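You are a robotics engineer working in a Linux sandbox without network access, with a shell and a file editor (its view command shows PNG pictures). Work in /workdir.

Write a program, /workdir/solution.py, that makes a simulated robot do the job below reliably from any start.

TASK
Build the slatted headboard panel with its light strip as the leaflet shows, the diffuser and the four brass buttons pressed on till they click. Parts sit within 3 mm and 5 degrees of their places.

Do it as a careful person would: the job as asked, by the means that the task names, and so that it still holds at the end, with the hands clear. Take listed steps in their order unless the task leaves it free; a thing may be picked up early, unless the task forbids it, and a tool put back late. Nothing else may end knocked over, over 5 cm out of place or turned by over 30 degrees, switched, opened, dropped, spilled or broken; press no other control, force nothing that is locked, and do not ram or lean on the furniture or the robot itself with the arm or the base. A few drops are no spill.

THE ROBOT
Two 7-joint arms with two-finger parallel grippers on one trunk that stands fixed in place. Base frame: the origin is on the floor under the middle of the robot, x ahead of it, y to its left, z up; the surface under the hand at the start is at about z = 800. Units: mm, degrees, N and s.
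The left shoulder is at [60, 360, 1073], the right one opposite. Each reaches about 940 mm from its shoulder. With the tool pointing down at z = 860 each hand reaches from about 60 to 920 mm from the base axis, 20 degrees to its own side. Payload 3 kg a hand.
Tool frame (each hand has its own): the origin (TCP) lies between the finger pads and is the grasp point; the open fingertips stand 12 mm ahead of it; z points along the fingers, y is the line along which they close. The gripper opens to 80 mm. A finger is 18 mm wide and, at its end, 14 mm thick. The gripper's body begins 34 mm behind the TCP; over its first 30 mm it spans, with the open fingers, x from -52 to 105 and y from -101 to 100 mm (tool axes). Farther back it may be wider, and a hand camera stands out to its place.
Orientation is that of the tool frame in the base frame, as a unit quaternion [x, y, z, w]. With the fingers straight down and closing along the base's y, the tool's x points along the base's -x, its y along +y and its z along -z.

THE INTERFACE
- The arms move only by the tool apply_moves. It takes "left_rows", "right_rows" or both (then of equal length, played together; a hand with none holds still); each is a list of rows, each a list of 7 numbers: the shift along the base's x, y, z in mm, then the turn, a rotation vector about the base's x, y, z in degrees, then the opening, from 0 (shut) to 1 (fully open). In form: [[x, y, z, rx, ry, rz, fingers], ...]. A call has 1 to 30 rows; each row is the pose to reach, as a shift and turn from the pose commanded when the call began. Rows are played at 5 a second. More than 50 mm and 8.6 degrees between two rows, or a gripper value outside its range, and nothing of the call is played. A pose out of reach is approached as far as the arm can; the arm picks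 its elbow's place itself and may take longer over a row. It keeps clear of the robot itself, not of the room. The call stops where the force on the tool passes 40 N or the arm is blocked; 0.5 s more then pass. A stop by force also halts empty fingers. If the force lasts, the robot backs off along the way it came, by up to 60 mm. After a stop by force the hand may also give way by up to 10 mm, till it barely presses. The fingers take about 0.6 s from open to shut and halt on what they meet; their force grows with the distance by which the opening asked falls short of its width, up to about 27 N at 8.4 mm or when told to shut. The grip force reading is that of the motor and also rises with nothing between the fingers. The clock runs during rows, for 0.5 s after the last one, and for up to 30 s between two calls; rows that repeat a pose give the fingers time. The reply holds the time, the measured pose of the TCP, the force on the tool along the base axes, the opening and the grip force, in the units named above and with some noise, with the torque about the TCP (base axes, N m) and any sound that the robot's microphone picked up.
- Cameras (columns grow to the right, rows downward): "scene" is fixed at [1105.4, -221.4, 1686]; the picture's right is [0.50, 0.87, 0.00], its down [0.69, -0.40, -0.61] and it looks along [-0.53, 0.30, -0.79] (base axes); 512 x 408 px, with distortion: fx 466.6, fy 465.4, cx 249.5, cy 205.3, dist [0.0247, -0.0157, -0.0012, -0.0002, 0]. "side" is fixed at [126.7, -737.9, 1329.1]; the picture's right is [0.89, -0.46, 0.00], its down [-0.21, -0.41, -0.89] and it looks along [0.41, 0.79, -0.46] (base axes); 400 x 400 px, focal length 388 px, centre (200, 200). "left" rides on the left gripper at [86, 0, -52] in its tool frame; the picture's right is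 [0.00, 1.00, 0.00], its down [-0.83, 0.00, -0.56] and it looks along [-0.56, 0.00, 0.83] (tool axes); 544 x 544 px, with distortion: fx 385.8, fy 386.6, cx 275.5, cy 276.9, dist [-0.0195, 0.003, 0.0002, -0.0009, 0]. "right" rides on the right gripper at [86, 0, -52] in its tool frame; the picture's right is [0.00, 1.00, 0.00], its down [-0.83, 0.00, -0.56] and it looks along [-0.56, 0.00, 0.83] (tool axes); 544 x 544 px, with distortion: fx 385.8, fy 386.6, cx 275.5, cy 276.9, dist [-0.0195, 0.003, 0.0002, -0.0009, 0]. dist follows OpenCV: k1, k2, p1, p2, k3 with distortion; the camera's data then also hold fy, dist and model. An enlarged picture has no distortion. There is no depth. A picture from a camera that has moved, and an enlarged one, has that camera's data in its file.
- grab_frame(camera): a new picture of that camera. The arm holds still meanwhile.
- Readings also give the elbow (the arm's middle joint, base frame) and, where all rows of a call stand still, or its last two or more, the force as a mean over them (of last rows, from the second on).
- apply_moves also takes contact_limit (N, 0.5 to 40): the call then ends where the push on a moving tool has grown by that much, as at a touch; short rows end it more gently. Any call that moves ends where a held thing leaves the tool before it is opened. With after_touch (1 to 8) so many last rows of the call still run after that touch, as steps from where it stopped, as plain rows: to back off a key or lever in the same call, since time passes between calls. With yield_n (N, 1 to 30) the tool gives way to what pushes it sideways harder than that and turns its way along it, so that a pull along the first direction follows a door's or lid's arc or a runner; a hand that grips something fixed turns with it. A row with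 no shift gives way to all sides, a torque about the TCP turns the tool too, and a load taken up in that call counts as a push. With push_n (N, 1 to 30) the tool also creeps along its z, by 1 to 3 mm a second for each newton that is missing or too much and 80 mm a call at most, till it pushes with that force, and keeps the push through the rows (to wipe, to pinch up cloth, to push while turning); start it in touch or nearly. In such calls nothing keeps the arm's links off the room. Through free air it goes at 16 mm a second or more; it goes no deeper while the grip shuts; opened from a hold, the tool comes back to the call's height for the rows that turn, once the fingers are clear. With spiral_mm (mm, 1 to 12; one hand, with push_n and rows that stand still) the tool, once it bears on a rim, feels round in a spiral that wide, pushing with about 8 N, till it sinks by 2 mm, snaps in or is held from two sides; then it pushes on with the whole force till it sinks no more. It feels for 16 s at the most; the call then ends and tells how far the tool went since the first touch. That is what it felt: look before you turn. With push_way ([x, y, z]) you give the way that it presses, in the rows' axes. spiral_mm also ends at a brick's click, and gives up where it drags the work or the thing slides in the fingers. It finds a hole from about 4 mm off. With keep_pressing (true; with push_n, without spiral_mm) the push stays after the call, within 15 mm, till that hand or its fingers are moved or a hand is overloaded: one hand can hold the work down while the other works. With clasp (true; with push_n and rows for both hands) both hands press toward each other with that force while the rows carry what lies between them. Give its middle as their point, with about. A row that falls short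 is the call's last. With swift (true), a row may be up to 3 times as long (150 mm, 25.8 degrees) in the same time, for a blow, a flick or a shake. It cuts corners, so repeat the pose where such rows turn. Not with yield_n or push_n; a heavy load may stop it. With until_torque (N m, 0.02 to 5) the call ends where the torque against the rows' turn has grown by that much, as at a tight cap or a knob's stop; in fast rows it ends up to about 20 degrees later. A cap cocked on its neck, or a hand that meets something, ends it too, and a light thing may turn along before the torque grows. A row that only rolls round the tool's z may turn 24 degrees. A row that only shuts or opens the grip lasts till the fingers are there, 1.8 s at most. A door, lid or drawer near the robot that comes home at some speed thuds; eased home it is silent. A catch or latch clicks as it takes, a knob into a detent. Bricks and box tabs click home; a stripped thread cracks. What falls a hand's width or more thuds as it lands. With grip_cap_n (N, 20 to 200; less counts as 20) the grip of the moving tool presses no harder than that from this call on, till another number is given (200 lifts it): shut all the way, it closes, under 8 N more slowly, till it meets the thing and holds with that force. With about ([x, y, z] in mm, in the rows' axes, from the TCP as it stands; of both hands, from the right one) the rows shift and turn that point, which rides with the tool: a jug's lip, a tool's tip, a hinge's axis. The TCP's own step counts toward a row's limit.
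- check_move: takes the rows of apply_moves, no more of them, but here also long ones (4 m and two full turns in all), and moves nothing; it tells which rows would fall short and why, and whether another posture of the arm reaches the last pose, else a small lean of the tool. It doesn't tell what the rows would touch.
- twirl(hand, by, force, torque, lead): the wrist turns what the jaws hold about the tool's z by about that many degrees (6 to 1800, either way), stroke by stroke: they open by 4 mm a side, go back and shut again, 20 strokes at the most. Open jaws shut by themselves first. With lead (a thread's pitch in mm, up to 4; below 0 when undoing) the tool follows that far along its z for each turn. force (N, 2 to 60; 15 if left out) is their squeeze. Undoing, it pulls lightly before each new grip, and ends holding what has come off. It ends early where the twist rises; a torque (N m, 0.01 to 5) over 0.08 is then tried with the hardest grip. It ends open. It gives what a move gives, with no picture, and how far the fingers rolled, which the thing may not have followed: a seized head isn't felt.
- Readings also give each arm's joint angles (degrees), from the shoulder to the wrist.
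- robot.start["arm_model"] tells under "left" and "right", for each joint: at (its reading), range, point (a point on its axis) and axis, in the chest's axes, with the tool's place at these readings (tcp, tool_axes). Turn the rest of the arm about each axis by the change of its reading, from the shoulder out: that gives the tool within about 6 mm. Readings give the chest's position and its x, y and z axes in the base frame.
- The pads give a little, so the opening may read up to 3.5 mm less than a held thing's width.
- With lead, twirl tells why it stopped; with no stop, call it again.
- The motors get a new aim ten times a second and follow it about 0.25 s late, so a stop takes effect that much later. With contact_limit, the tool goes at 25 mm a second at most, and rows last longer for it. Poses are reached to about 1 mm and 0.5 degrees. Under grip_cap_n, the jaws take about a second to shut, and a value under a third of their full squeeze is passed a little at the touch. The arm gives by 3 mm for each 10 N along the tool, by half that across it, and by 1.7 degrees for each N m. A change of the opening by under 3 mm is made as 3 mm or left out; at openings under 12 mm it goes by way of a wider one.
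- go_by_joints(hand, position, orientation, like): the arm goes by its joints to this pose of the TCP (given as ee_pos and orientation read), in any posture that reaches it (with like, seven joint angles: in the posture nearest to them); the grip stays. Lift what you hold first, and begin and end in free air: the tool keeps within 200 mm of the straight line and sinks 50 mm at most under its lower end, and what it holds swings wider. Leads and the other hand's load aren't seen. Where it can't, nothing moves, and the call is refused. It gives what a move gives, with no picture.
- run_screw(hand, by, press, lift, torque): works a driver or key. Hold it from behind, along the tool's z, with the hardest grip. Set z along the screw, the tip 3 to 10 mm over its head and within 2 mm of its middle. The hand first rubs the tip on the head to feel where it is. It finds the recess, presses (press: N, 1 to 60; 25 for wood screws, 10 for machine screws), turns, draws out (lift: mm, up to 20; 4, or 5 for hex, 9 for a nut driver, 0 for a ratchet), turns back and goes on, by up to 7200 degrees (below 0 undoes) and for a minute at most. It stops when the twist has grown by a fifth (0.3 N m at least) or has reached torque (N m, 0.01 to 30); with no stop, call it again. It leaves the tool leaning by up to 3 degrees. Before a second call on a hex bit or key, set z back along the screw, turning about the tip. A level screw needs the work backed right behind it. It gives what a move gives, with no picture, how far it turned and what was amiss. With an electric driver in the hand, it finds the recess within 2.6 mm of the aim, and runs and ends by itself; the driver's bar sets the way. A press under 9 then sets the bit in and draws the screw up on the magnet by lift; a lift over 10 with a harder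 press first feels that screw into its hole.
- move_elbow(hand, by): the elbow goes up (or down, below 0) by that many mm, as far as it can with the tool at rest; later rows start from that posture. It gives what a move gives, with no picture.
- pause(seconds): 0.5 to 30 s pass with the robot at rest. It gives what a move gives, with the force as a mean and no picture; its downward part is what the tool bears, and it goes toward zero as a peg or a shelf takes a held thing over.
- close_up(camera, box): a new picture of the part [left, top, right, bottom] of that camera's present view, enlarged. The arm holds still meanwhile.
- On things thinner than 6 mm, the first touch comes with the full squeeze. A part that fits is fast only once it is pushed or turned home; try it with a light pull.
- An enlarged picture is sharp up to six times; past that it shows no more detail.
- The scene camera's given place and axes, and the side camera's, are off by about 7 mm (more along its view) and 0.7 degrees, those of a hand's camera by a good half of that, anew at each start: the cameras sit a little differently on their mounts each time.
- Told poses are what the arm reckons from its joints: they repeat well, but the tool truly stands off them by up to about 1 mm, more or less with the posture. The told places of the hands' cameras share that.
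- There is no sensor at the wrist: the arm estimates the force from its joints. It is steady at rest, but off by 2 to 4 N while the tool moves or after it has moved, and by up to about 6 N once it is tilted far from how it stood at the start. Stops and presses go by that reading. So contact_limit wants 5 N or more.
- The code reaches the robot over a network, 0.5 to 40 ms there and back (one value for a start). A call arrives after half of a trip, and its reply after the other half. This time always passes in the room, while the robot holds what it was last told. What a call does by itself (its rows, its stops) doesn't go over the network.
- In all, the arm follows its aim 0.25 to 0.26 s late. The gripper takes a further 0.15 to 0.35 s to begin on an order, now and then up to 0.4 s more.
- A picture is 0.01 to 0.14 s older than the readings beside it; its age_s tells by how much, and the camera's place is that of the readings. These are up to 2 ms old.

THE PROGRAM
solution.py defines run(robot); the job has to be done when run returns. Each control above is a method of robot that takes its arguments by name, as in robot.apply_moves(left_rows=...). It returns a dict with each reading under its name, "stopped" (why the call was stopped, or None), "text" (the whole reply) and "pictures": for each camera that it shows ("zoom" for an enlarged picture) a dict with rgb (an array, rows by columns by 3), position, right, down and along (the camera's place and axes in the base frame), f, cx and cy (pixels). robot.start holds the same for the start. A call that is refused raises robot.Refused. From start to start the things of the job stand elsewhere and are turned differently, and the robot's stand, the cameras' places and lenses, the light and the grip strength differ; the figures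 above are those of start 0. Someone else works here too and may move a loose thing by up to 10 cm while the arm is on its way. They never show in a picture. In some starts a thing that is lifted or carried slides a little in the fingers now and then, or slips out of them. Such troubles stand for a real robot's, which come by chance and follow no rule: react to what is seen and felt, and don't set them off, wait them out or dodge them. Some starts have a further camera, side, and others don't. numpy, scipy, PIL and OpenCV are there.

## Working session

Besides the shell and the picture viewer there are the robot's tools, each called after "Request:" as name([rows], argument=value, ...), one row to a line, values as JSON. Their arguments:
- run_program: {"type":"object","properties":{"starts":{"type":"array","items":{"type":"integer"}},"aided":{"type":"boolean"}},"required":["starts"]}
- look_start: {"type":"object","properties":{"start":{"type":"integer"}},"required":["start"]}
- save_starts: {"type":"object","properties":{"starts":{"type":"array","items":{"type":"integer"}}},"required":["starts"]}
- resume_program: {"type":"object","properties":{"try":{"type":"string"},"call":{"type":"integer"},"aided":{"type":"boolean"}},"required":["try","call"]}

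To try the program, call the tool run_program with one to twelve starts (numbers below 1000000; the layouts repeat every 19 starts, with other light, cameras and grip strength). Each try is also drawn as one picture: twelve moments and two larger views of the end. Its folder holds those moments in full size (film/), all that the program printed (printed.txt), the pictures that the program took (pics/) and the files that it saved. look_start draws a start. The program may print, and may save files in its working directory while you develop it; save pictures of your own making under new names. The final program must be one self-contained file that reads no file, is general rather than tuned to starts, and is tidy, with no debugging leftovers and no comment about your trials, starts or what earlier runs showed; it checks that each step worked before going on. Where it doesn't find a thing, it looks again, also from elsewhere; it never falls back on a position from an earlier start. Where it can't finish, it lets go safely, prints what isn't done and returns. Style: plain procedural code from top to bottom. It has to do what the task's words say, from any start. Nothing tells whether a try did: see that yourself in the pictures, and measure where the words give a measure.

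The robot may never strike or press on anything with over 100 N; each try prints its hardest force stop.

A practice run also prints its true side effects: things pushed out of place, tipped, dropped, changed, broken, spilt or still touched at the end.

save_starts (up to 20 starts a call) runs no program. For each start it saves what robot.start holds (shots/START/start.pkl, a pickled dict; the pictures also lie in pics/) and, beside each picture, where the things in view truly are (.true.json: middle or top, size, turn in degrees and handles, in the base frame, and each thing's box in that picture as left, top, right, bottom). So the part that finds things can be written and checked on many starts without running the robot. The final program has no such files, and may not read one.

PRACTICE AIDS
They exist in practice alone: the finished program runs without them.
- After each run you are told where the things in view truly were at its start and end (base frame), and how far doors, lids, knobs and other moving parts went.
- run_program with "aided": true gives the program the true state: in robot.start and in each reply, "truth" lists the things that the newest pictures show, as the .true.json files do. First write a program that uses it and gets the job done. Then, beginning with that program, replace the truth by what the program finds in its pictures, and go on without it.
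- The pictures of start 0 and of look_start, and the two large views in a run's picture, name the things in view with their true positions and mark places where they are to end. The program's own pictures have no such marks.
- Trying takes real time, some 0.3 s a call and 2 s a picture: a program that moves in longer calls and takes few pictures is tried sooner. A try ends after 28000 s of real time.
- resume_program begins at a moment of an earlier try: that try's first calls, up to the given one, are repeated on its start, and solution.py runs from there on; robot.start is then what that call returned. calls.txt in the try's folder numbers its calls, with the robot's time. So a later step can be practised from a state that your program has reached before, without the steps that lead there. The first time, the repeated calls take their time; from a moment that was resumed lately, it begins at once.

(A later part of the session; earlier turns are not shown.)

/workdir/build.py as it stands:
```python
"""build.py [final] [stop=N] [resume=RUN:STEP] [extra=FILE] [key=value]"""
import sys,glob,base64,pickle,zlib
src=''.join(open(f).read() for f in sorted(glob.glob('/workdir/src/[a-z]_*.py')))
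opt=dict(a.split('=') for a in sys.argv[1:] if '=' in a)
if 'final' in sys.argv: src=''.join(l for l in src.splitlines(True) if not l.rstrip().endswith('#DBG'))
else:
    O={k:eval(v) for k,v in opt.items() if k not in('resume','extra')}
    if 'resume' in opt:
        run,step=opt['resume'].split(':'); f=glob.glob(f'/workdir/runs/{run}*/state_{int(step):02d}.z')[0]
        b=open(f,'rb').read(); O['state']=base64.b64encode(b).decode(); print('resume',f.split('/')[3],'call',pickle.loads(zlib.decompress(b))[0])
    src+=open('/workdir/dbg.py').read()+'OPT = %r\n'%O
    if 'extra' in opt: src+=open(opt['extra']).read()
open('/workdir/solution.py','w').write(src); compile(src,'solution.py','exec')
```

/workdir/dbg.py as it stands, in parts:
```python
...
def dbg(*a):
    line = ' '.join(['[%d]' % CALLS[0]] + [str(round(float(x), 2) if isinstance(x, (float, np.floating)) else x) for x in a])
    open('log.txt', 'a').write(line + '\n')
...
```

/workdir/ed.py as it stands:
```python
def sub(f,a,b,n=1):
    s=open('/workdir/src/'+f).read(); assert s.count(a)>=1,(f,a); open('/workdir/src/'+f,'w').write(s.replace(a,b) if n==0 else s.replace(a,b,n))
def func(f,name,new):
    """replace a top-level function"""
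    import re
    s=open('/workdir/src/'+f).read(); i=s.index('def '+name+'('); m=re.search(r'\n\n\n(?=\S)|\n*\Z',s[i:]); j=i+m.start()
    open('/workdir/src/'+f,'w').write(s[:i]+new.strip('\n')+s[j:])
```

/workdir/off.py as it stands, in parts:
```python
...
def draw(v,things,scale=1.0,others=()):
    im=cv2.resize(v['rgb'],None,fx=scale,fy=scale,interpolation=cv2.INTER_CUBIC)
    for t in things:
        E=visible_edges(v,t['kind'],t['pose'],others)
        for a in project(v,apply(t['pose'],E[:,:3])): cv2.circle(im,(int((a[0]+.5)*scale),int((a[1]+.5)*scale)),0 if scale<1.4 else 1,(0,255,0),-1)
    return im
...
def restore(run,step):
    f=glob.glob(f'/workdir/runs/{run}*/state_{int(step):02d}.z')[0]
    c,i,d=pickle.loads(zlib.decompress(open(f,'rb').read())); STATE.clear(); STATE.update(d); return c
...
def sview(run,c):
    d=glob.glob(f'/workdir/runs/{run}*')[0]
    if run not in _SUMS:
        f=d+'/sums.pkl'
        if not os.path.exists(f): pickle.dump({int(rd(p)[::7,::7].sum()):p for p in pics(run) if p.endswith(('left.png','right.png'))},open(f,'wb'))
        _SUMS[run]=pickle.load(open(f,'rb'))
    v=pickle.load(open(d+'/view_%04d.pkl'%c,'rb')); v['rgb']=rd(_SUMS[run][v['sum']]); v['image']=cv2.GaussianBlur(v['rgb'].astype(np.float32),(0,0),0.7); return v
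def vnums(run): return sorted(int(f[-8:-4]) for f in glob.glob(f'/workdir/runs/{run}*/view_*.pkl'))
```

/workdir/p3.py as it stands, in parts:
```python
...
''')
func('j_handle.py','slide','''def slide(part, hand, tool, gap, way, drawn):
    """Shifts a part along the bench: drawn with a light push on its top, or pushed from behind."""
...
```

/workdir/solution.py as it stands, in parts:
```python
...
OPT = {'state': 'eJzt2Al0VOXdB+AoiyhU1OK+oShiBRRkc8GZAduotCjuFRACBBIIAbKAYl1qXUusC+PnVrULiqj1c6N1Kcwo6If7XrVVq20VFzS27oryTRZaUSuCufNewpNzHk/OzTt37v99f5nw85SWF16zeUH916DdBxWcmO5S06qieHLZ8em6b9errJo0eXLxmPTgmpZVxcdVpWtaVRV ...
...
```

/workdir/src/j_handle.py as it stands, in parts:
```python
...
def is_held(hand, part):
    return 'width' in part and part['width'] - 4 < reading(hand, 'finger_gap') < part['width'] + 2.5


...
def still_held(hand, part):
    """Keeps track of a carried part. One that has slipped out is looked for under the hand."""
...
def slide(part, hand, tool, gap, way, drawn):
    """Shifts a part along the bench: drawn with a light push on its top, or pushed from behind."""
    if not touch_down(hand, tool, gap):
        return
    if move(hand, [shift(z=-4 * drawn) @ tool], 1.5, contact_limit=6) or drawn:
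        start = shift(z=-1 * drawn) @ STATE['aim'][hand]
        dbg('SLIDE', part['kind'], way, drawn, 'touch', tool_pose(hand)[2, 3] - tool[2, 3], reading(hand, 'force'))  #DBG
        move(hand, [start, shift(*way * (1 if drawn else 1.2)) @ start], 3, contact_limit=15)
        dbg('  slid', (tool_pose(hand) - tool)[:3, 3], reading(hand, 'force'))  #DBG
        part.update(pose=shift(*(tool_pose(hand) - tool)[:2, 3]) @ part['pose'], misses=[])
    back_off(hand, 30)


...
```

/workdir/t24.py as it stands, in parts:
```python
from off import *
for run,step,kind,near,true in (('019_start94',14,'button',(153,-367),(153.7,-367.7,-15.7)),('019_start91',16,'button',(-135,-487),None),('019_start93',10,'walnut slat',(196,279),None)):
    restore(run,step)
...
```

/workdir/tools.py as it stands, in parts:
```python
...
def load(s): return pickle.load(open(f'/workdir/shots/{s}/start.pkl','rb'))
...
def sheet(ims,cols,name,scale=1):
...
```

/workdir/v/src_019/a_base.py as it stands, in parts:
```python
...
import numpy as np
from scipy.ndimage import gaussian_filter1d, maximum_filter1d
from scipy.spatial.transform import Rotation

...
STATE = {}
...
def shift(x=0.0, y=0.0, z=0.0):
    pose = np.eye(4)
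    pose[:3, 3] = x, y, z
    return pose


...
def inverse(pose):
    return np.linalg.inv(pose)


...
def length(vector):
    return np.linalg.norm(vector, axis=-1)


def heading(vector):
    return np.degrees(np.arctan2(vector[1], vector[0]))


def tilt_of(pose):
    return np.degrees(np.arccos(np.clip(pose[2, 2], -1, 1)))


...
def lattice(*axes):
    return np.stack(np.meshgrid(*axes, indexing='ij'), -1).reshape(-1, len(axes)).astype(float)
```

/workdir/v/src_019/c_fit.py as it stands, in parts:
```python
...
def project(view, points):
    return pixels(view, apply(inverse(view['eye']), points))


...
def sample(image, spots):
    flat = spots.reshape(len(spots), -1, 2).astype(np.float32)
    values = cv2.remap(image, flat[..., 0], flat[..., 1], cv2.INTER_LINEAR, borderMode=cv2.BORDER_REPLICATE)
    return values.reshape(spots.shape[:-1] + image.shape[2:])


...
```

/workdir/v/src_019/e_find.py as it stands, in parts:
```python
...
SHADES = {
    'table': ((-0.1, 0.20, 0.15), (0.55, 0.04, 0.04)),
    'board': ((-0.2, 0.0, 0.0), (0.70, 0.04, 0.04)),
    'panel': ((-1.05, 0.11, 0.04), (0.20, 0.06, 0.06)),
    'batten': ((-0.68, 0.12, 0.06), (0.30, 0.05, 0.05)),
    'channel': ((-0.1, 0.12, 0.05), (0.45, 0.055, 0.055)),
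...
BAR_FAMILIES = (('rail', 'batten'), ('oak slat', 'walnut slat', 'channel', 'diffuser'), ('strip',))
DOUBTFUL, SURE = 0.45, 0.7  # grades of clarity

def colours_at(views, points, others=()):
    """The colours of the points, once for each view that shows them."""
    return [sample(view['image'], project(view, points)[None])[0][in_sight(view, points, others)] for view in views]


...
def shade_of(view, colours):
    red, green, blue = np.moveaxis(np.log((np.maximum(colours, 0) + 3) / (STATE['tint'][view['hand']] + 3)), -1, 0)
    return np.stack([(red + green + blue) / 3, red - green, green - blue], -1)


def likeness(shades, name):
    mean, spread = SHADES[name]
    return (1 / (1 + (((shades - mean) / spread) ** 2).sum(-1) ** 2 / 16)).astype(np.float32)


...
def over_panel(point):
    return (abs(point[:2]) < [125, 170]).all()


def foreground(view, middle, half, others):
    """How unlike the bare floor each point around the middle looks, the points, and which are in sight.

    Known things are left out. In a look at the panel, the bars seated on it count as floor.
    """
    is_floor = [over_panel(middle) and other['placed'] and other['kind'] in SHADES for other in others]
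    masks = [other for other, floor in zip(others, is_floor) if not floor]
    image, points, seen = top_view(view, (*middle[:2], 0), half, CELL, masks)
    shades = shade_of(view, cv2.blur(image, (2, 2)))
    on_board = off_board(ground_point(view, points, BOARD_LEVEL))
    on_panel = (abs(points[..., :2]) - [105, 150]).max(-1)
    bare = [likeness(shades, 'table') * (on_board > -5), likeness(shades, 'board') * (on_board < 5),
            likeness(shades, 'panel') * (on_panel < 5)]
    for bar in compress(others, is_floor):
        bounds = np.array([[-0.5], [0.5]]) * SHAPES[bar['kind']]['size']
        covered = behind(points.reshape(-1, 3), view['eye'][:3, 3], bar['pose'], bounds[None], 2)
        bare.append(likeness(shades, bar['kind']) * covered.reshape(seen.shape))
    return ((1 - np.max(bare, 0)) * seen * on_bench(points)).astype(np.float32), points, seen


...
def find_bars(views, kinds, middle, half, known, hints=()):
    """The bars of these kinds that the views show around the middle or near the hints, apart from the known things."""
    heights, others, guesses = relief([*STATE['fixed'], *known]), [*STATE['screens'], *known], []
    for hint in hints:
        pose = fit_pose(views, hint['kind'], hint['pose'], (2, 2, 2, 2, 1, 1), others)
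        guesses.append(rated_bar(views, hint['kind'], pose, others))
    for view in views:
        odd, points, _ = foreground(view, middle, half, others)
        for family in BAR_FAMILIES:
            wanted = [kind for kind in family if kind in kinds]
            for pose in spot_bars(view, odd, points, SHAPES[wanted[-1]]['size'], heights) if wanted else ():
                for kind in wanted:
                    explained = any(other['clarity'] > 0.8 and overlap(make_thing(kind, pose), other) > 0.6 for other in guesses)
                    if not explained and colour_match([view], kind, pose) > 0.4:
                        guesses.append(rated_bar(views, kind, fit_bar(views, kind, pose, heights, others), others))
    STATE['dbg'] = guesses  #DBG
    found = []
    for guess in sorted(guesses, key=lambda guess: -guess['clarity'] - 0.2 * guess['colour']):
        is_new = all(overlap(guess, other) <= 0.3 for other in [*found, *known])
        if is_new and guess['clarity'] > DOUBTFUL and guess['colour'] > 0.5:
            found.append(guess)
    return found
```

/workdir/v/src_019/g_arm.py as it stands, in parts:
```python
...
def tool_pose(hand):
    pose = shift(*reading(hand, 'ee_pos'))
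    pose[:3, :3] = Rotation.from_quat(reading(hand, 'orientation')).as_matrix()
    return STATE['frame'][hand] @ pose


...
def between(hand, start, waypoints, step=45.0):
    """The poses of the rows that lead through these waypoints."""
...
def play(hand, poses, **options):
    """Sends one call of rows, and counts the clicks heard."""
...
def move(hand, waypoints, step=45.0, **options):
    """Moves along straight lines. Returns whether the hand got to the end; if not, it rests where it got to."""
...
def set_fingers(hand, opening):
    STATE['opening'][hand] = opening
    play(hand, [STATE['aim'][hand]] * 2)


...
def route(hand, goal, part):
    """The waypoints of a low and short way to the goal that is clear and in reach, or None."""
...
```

```bash
cd /workdir && cut -c1-200 runs/020_start93/log.txt | tail -32; cat runs/020_start93/stops.txt | head -5
```

```text
[47] ==== step 0 batten cpu 0
[51] inspect diffuser [-158.1  -87.6   -7.3] yaw 90.0 tilt 0.6 clarity 0.92
[54] pick diffuser left cost 10.2 play 16 hold [-8.   0.   9.5] pitch 0.0 fix [-0.16 -0.07  0.29] 0.05 support 0.99 76
[57]   miss [-0.12  0.21 -0.09]
[58]   gap 19.2
[61]   hold change [-0.13 -0.43  0.41] [-0.14  0.36 -0.35] merit 0.91 1.2
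[62]   lowered [ 0.41 -0.03  0.91] [-1.1, 1.7, 6.0] False
[68] inspect diffuser [ 0.4 -0.1  5.2] yaw 89.9 tilt 1.5 clarity 0.95
[79] inspect diffuser [1.1 7.8 5.1] yaw 89.9 tilt 2.3 clarity 0.95
[79] DRAG diffuser plain0 [ 0. 20.  0.] went [ 0.16 19.42  0.12] moved [0.72 7.95] [0.8, 1.2, 4.1]
[89] inspect diffuser [ 2.  -7.4  4.8] yaw 90.0 tilt 2.2 clarity 0.93
[89] DRAG diffuser plain0 [  0. -20.   0.] went [ -0.51 -19.83   0.13] moved [  0.94 -15.29] [-0.8, 3.6, 4.8]
[89] POOR ROUTE left 46.03 [ -5.  20. 169.] [ 2. -7. 51.]
[95] POOR ROUTE left 16.42 [ 2. 13. 51.] [-21.   4. 169.]
[99] inspect diffuser [3.3 1.2 5.2] yaw 90.2 tilt 2.2 clarity 0.94
[99] DRAG diffuser plain90 [ 0. 20.  0.] went [-0.02 19.56  0.08] moved [1.24 8.64] [-1.4, 0.2, 3.1]
[99] POOR ROUTE left 43.91 [ -4.  25. 169.] [ 3.  1. 52.]
[105] POOR ROUTE left 24.65 [  3. -18.  51.] [-20.  -7. 169.]
[109] inspect diffuser [  3.7 -10.9   5.4] yaw 89.9 tilt 1.7 clarity 0.95
[109] DRAG diffuser plain90 [  0. -20.   0.] went [ -0.68 -20.07   0.04] moved [  0.45 -12.08] [1.1, 2.6, 5.1]
[119] inspect diffuser [ 4.7 -2.1  5.1] yaw 89.7 tilt 2.0 clarity 0.95
[119] DRAG diffuser gap14 [ 0. 20.  0.] went [ 0.05 19.31 -0.26] moved [0.92 8.74] [-0.2, -0.7, 5.3]
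[129] inspect diffuser [ 5.5 -9.1  5. ] yaw 89.7 tilt 2.2 clarity 0.96
[129] DRAG diffuser gap14 [  0. -20.   0.] went [ -0.06 -19.63  -0.18] moved [ 0.81 -6.91] [-2.4, 2.8, 2.9]
[139] inspect diffuser [6.9 7.3 5.1] yaw 89.6 tilt 2.3 clarity 0.97
[139] DRAG diffuser deep [ 0. 20.  0.] went [ 0.66 18.69  0.08] moved [ 1.48 16.37] [-0.5, -3.3, 9.8]
[149] inspect diffuser [ 105.2 -123.2   39.4] yaw 105.7 tilt 35.0 clarity 0.52
[153] GONE diffuser [ 105.16 -123.24   39.42]
72 {'contact_limit': 6} stopped in row 7 (left hand): the force on the tool changed by as much as was asked; the commanded pose now lies on the row's line, as far along as the tool got
83 {'contact_limit': 6} stopped in row 8 (left hand): the force on the tool changed by as much as was asked; the commanded pose now lies on the row's line, as far along as the tool got
93 {'contact_limit': 6} stopped in row 7 (left hand): the force on the tool changed by as much as was asked; the commanded pose now lies on the row's line, as far along as the tool got
103 {'contact_limit': 6} stopped in row 7 (left hand): the force on the tool changed by as much as was asked; the commanded pose now lies on the row's line, as far along as the tool got
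113 {'contact_limit': 6} stopped in row 8 (left hand): the force on the tool changed by as much as was asked; the commanded pose now lies on the row's line, as far along as the tool got
```

```bash
cd /workdir && cat > t28.py <<'E'
from off import *
run='020_start93'
restore('019_start93',0)
S=pickle.load(open(f'runs/{run}/stock_0149.pkl','rb')); print(S['views'],S['middle'],S['half'],S['kinds'],[(h['kind'],h['pose'][:3,3],h['clarity']) for h in S['hints']])
vs=[sview(run,c) for c in S['views']]; STATE['parts']=S['parts']
f=find_bars(vs,S['kinds'],S['middle'],S['half'],S['sure'],S['hints'])
for g in STATE['dbg']: print(g['kind'],g['pose'][:3,3],round(heading(g['pose'][:,0])),round(tilt_of(g['pose'])),g['clarity'],g['colour'])
ims=[draw(v,STATE['dbg']) for v in vs]
ims+=[cv2.resize((np.repeat(foreground(v,S['middle'],S['half'],[*STATE['screens'],*S['sure']])[0][::-1,::-1,None],3,2)*255).astype(np.uint8),(544,544)) for v in vs]
sheet(ims,2,'v/a.png')
E
OMP_NUM_THREADS=1 python t28.py
```

```text
[147, 149] [ 6.94 -2.69  5.09] 180.0 ['diffuser'] [('diffuser', array([ 6.94, -2.69,  5.09]), 0.45)]
diffuser [ 8.76 -5.11  4.28] 90 2 0.4562411427531799 0.91599524
diffuser [ 8.94 35.69  4.2 ] 90 1 0.38726796388199 0.65122503
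diffuser [ 105.16 -123.24   39.42] 106 35 0.5182255074722432 0.6698764
diffuser [ -97.06 -133.8    37.85] 96 24 0.14269711185454662 0.4489917
diffuser [ 8.93 27.05  4.14] 90 1 0.423699858354857 0.7225044
```

View /workdir/v/a.png

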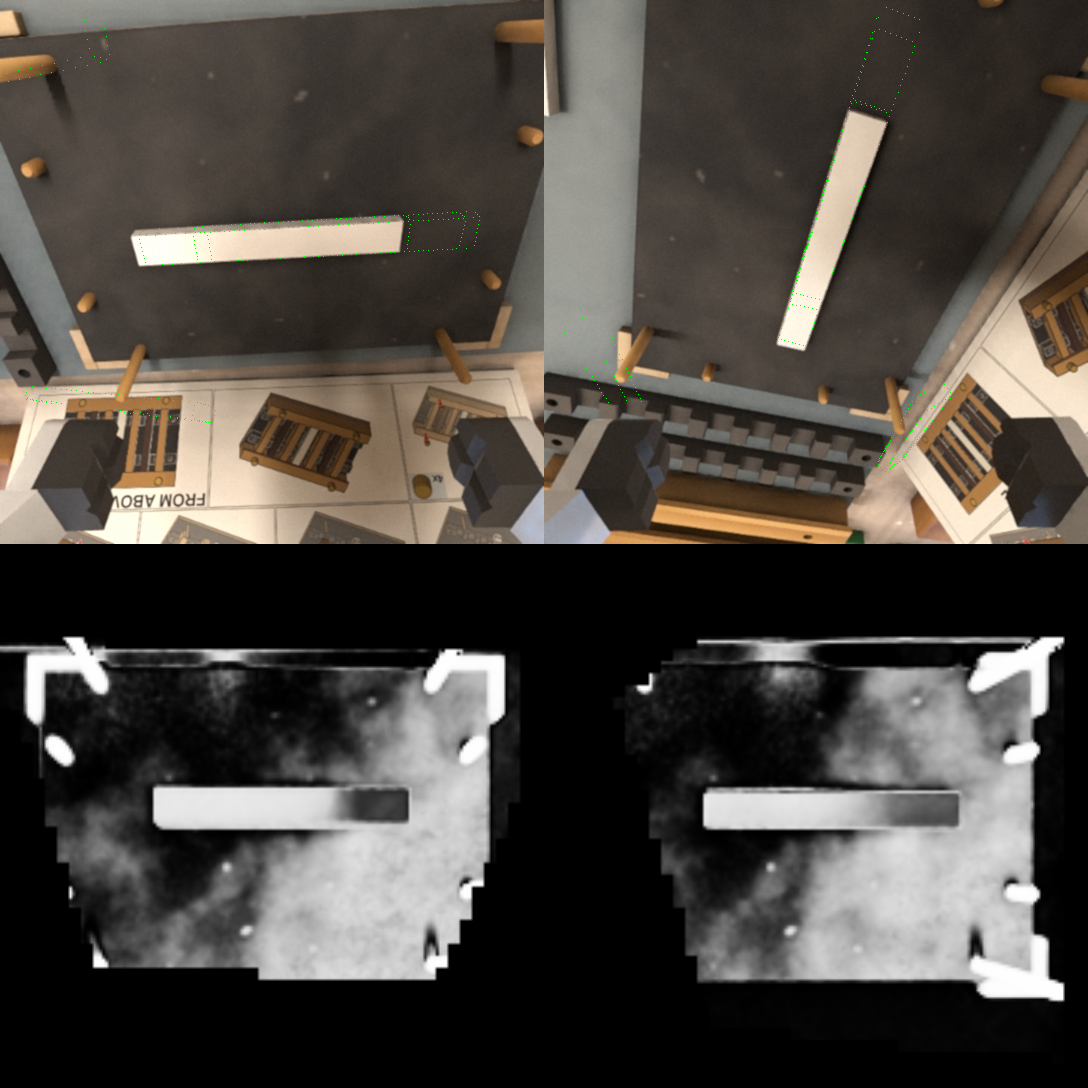

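```bash
cd /workdir && cat > p4.py <<'E'
from ed import *
sub('e_find.py',"""    bare = [likeness(shades, 'table') * (on_board > -5), likeness(shades, 'board') * (on_board < 5),
            likeness(shades, 'panel') * (on_panel < 5)]
""","""    shadow = np.clip(median_filter(shades[..., 0], footprint=WIDE_WINDOW) - SHADES['panel'][0][0], -0.7, 0)
    bare = [likeness(shades, 'table') * (on_board > -5), likeness(shades, 'board') * (on_board < 5) * (on_panel > -5),
            likeness(shades - shadow[..., None] * [1, 0, 0], 'panel') * (on_panel < 5)]
""")
sub('e_find.py',"DOUBTFUL, SURE =","WIDE_WINDOW = np.kron(np.ones((9, 9)), np.diag([1, 0, 0, 0]))[:-3, :-3]\nDOUBTFUL, SURE =")
sub('a_base.py',"maximum_filter1d\n","maximum_filter1d, median_filter\n")
sub('e_find.py',"hint['pose'], (2, 2, 2, 2, 1, 1), others)","hint['pose'], (5, 2, 2, 2, 1, 1), others)")
sub('j_handle.py',"        start = shift(z=-1 * drawn) @ STATE['aim'][hand]\n","        start = shift(z=-drawn * (1.5 if gap else 3.5)) @ STATE['aim'][hand]\n")
sub('j_handle.py',"move(hand, [start, shift(*way * (1 if drawn else 1.2)) @ start], 3, contact_limit=15)","move(hand, [start, shift(*1.15 * way) @ start], 3, contact_limit=22 if drawn else 10)")
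sub('j_handle.py',"drawn with a light push on its top","drawn with a push on its top")
E
python p4.py; OMP_NUM_THREADS=1 python t28.py; cat > t29.py <<'E'
from off import *
import sys
n=0
for run in sorted(os.path.basename(d) for p in sys.argv[1:] for d in glob.glob(f'runs/{p}*')):
    restore(run,99)
    for f in sorted(glob.glob(f'runs/{run}/stock_*.pkl')):
        S=pickle.load(open(f,'rb'))
        if not over_panel(S['middle']) or int(f[-8:-4])<48 or not S['views'] or S['kinds']==['button']: continue
        vs=[sview(run,c) for c in S['views']]; STATE['parts']=S['parts']; t=time.time()
        new=find_bars(vs,S['kinds'],S['middle'],S['half'],S['sure'],S['hints'])
        fmt=lambda F:' '.join('%s(%d,%d,%d|%.2f)'%(g['kind'][:3],*g['pose'][:3,3],g['clarity']) for g in F if g['kind']!='button')
        print(f[5:],S['kinds'],'old',fmt(S['found']),'| new',fmt(new),'%.1f'%(time.time()-t))
E
OMP_NUM_THREADS=1 python t29.py 019 016 | cut -c1-220
```

```text
[147, 149] [ 6.94 -2.69  5.09] 180.0 ['diffuser'] [('diffuser', array([ 6.94, -2.69,  5.09]), 0.45)]
diffuser [ 8.59 -9.63  4.72] 90 2 0.926581620226917 0.91751784
diffuser [ -17.12 -105.13    5.18] 66 0 0.20201293175942917 0.43850455
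diffuser [ 105.16 -123.24   39.42] 106 35 0.5182255074722432 0.6698764
diffuser [ -97.06 -133.8    37.85] 96 24 0.14269711185454662 0.4489917
016_start66/stock_0141.pkl ['strip'] old str(-157,87,-5|0.90) str(103,-139,40|0.48) | new str(-157,87,-5|0.90) str(103,-139,40|0.48) 5.3
016_start68/stock_0048.pkl ['strip'] old str(-158,87,-5|0.97) str(141,-199,4|0.51) | new str(-158,87,-5|0.97) 7.4
016_start75/stock_0194.pkl ['strip'] old str(-157,87,-5|0.93) str(107,-148,34|0.48) str(-172,191,-5|0.46) | new str(-157,87,-5|0.93) str(107,-148,34|0.48) str(-172,191,-5|0.46) 6.8
016_start75/stock_0261.pkl ['oak slat'] old oak(0,191,9|0.94) | new oak(0,191,9|0.94) 0.8
016_start75/stock_0279.pkl ['oak slat'] old oak(-3,147,10|0.84) | new oak(-3,147,10|0.84) 1.8
016_start75/stock_0283.pkl ['oak slat'] old oak(-3,147,10|0.83) | new oak(-3,147,10|0.83) 1.8
019_start88/stock_0064.pkl ['batten', 'channel'] old bat(-28,-189,0|0.84) | new bat(-28,-189,0|0.84) 20.5
```

View /workdir/v/a.png

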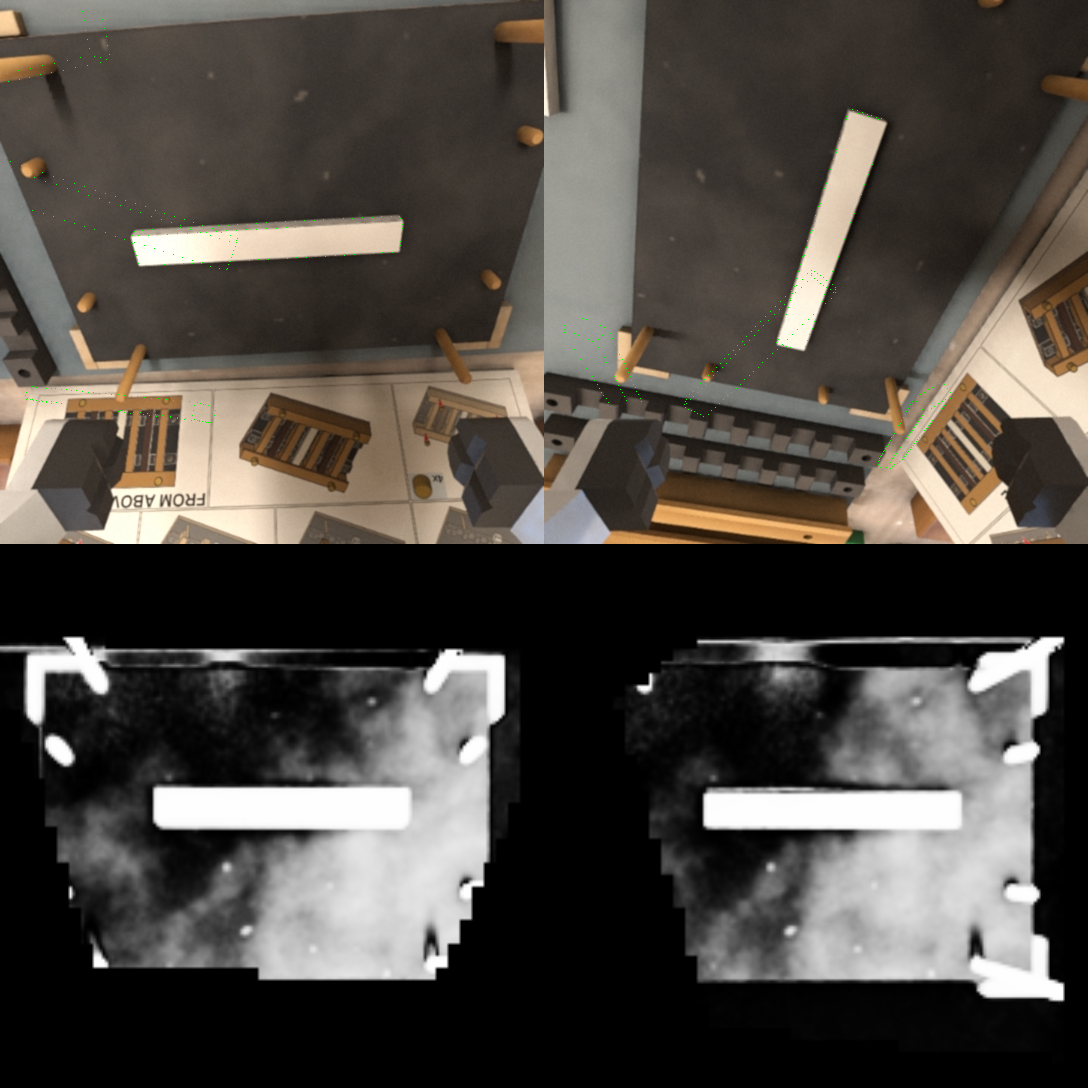

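```bash
cd /workdir && cat > t30.py <<'E'
from off import *
restore('019_start93',0)
P=lattice(range(-80,81,40),range(-120,121,40),[0])
v=sview('020_start93',147); S=shade_of(v,sample(cv2.blur(v['image'],(7,7)),project(v,P)[None])[0]).reshape(5,7,3)
for k in range(3): print(S[::-1,::-1,k])
P=lattice(range(-80,81,10),range(-100,101,10),[0])
for run in sorted(os.path.basename(d) for p in ('019','016') for d in glob.glob(f'runs/{p}*')):
    restore(run,0); A=[]
    for n in [n for n in vnums(run) if 6<n<47]:
        v=sview(run,n); v['image']=cv2.blur(v['image'],(3,3))
        if length(v['eye'][:3,3])>700: continue
        A+= [shade_of(v,c) for c in colours_at([v],P,STATE['screens'])]
    A=np.vstack(A); print(run,*np.percentile(A,[3,50,97],axis=0).T)
E
OMP_NUM_THREADS=1 python t30.py
```

```text
[[-1.08 -1.06 -1.12 -1.03 -0.92 -0.75 -0.6 ]
 [-1.06 -0.84 -0.99 -0.86 -0.76 -0.59 -0.54]
 [-0.77 -0.86 -0.04  0.05  0.17  0.32 -0.44]
 [-0.78 -0.75 -0.8  -0.66 -0.46 -0.44 -0.42]
 [-0.94 -0.74 -0.71 -0.52 -0.5  -0.52 -0.4 ]]
[[0.13 0.14 0.16 0.14 0.13 0.12 0.1 ]
 [0.14 0.13 0.13 0.13 0.12 0.12 0.11]
 [0.12 0.13 0.11 0.11 0.1  0.09 0.1 ]
 [0.12 0.12 0.12 0.11 0.11 0.11 0.1 ]
 [0.12 0.11 0.11 0.11 0.1  0.1  0.11]]
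[[0.08 0.1  0.09 0.07 0.07 0.06 0.03]
 [0.07 0.09 0.07 0.07 0.06 0.05 0.04]
 [0.07 0.06 0.06 0.06 0.06 0.05 0.05]
 [0.05 0.06 0.04 0.03 0.05 0.04 0.04]
 [0.06 0.05 0.04 0.03 0.04 0.03 0.04]]
016_start58 [-1.23 -0.87 -0.64] [0.1  0.11 0.14] [0.03 0.05 0.09]
016_start62 [-1.26 -0.89 -0.71] [0.09 0.11 0.15] [0.02 0.05 0.09]
016_start63 [-1.31 -0.9  -0.66] [0.09 0.11 0.14] [0.02 0.05 0.08]
016_start65 [-1.2  -0.84 -0.62] [0.09 0.11 0.15] [0.03 0.05 0.1 ]
016_start66 [-1.27 -0.88 -0.67] [0.09 0.11 0.15] [0.02 0.04 0.09]
016_start67 [-1.19 -0.84 -0.64] [0.08 0.11 0.15] [0.02 0.05 0.08]
016_start68 [-1.28 -0.87 -0.65] [0.09 0.11 0.14] [0.01 0.04 0.08]
016_start69 [-1.36 -0.9  -0.7 ] [0.09 0.11 0.15] [0.02 0.04 0.09]
016_start70 [-1.28 -0.89 -0.69] [0.09 0.11 0.15] [0.02 0.05 0.09]
016_start71 [-1.29 -0.87 -0.63] [0.09 0.11 0.15] [0.03 0.05 0.1 ]
016_start75 [-1.34 -0.9  -0.69] [0.1  0.12 0.16] [0.02 0.05 0.09]
016_start78 [-1.28 -0.88 -0.67] [0.09 0.11 0.15] [0.02 0.05 0.09]
019_start76 [-1.31 -0.92 -0.7 ] [0.09 0.12 0.15] [0.02 0.05 0.09]
019_start79 [-1.29 -0.9  -0.68] [0.08 0.11 0.15] [0.01 0.05 0.09]
019_start80 [-1.23 -0.86 -0.65] [0.08 0.11 0.14] [0.02 0.05 0.09]
019_start81 [-1.3  -0.9  -0.67] [0.09 0.11 0.14] [0.02 0.04 0.08]
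019_start82 [-1.32 -0.9  -0.7 ] [0.09 0.11 0.15] [0.02 0.05 0.1 ]
019_start83 [-1.24 -0.88 -0.67] [0.09 0.11 0.15] [0.02 0.05 0.09]
019_start85 [-1.25 -0.84 -0.63] [0.09 0.11 0.14] [0.02 0.04 0.07]
019_start88 [-1.35 -0.88 -0.64] [0.09 0.11 0.15] [0.02 0.05 0.09]
019_start91 [-1.29 -0.89 -0.67] [0.08 0.11 0.14] [0.02 0.05 0.08]
019_start92 [-1.27 -0.86 -0.68] [0.09 0.11 0.15] [0.02 0.04 0.09]
019_start93 [-1.29 -0.91 -0.67] [0.09 0.11 0.14] [0.03 0.05 0.09]
019_start94 [-1.29 -0.89 -0.67] [0.09 0.11 0.15] [0.03 0.05 0.08]
```

```bash
cd /workdir && cat > p5.py <<'E'
from ed import *
sub('e_find.py',"    shadow = np.clip(median_filter(shades[..., 0], footprint=WIDE_WINDOW) - SHADES['panel'][0][0], -0.7, 0)\n","    sheen = np.clip(percentile_filter(shades[..., 0], 30, footprint=WIDE_WINDOW) - SHADES['panel'][0][0], -0.4, 0.5)\n")
sub('e_find.py',"shades - shadow[","shades - sheen[")
sub('e_find.py',"'panel': ((-1.05, 0.11, 0.04), (0.20,","'panel': ((-0.95, 0.11, 0.05), (0.20,")
sub('a_base.py',"median_filter","percentile_filter")
E
python p5.py; OMP_NUM_THREADS=1 python t28.py; OMP_NUM_THREADS=1 python t29.py 019 016 | cut -c1-220
```

```text
[147, 149] [ 6.94 -2.69  5.09] 180.0 ['diffuser'] [('diffuser', array([ 6.94, -2.69,  5.09]), 0.45)]
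diffuser [ 8.59 -9.63  4.72] 90 2 0.926581620226917 0.91751784
016_start66/stock_0141.pkl ['strip'] old str(-157,87,-5|0.90) str(103,-139,40|0.48) | new str(-157,87,-5|0.90) str(103,-139,40|0.48) 5.3
016_start68/stock_0048.pkl ['strip'] old str(-158,87,-5|0.97) str(141,-199,4|0.51) | new str(-158,87,-5|0.97) str(137,-161,-3|0.60) str(103,-121,46|0.50) 7.9
016_start75/stock_0194.pkl ['strip'] old str(-157,87,-5|0.93) str(107,-148,34|0.48) str(-172,191,-5|0.46) | new str(-157,87,-5|0.93) str(107,-148,34|0.48) str(-172,191,-5|0.46) 8.7
016_start75/stock_0261.pkl ['oak slat'] old oak(0,191,9|0.94) | new oak(0,191,9|0.94) 0.7
016_start75/stock_0279.pkl ['oak slat'] old oak(-3,147,10|0.84) | new oak(-3,147,10|0.84) 1.6
016_start75/stock_0283.pkl ['oak slat'] old oak(-3,147,10|0.83) | new oak(-3,147,10|0.83) 2.2
019_start88/stock_0064.pkl ['batten', 'channel'] old bat(-28,-189,0|0.84) | new bat(-28,-189,0|0.84) 17.6
```

```bash
cd /workdir && cat > x_drop.py <<'E'

_carry = carry
def carry(hand, part, goal):
    rng = STATE.setdefault('rng', np.random.default_rng(int(abs(STATE['robot'].start['left_ee_pos'][0]) * 100) + OPT.get('seed', 0)))
    if part.get('drops', 0) < 1 and STATE.get('drop_step') != STATE['step'] and rng.random() < OPT['drop']:
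        STATE['drop_step'] = STATE['step']
        ways = route(hand, goal @ inverse(part['hold']), part)
        if ways:
            poses = between(hand, STATE['aim'][hand], ways)
            n = int(rng.integers(0, len(poses) + 1))
            n = len(poses) if rng.random() < 0.25 else n
            for first in range(0, max(n - 2, 0), 30):
                play(hand, poses[first:min(first + 30, n - 2)])
            if is_held(hand, part):
                STATE['opening'][hand] = part['width'] + 6
                play(hand, (poses[max(n - 2, 0):n + 1] + [poses[min(n, len(poses) - 1)]] * 2))
                STATE['aim'][hand] = tool_pose(hand)
                dbg('DROP', part['kind'], (tool_pose(hand) @ part['hold'])[:3, 3].round(), n, len(poses))
                move(hand, [shift(z=25) @ STATE['aim'][hand]])
                set_fingers(hand, 0)
            return still_held(hand, part) and _carry(hand, part, goal)
    return _carry(hand, part, goal)
E
python build.py extra=x_drop.py drop=0.3
```

```text
(no output)
```

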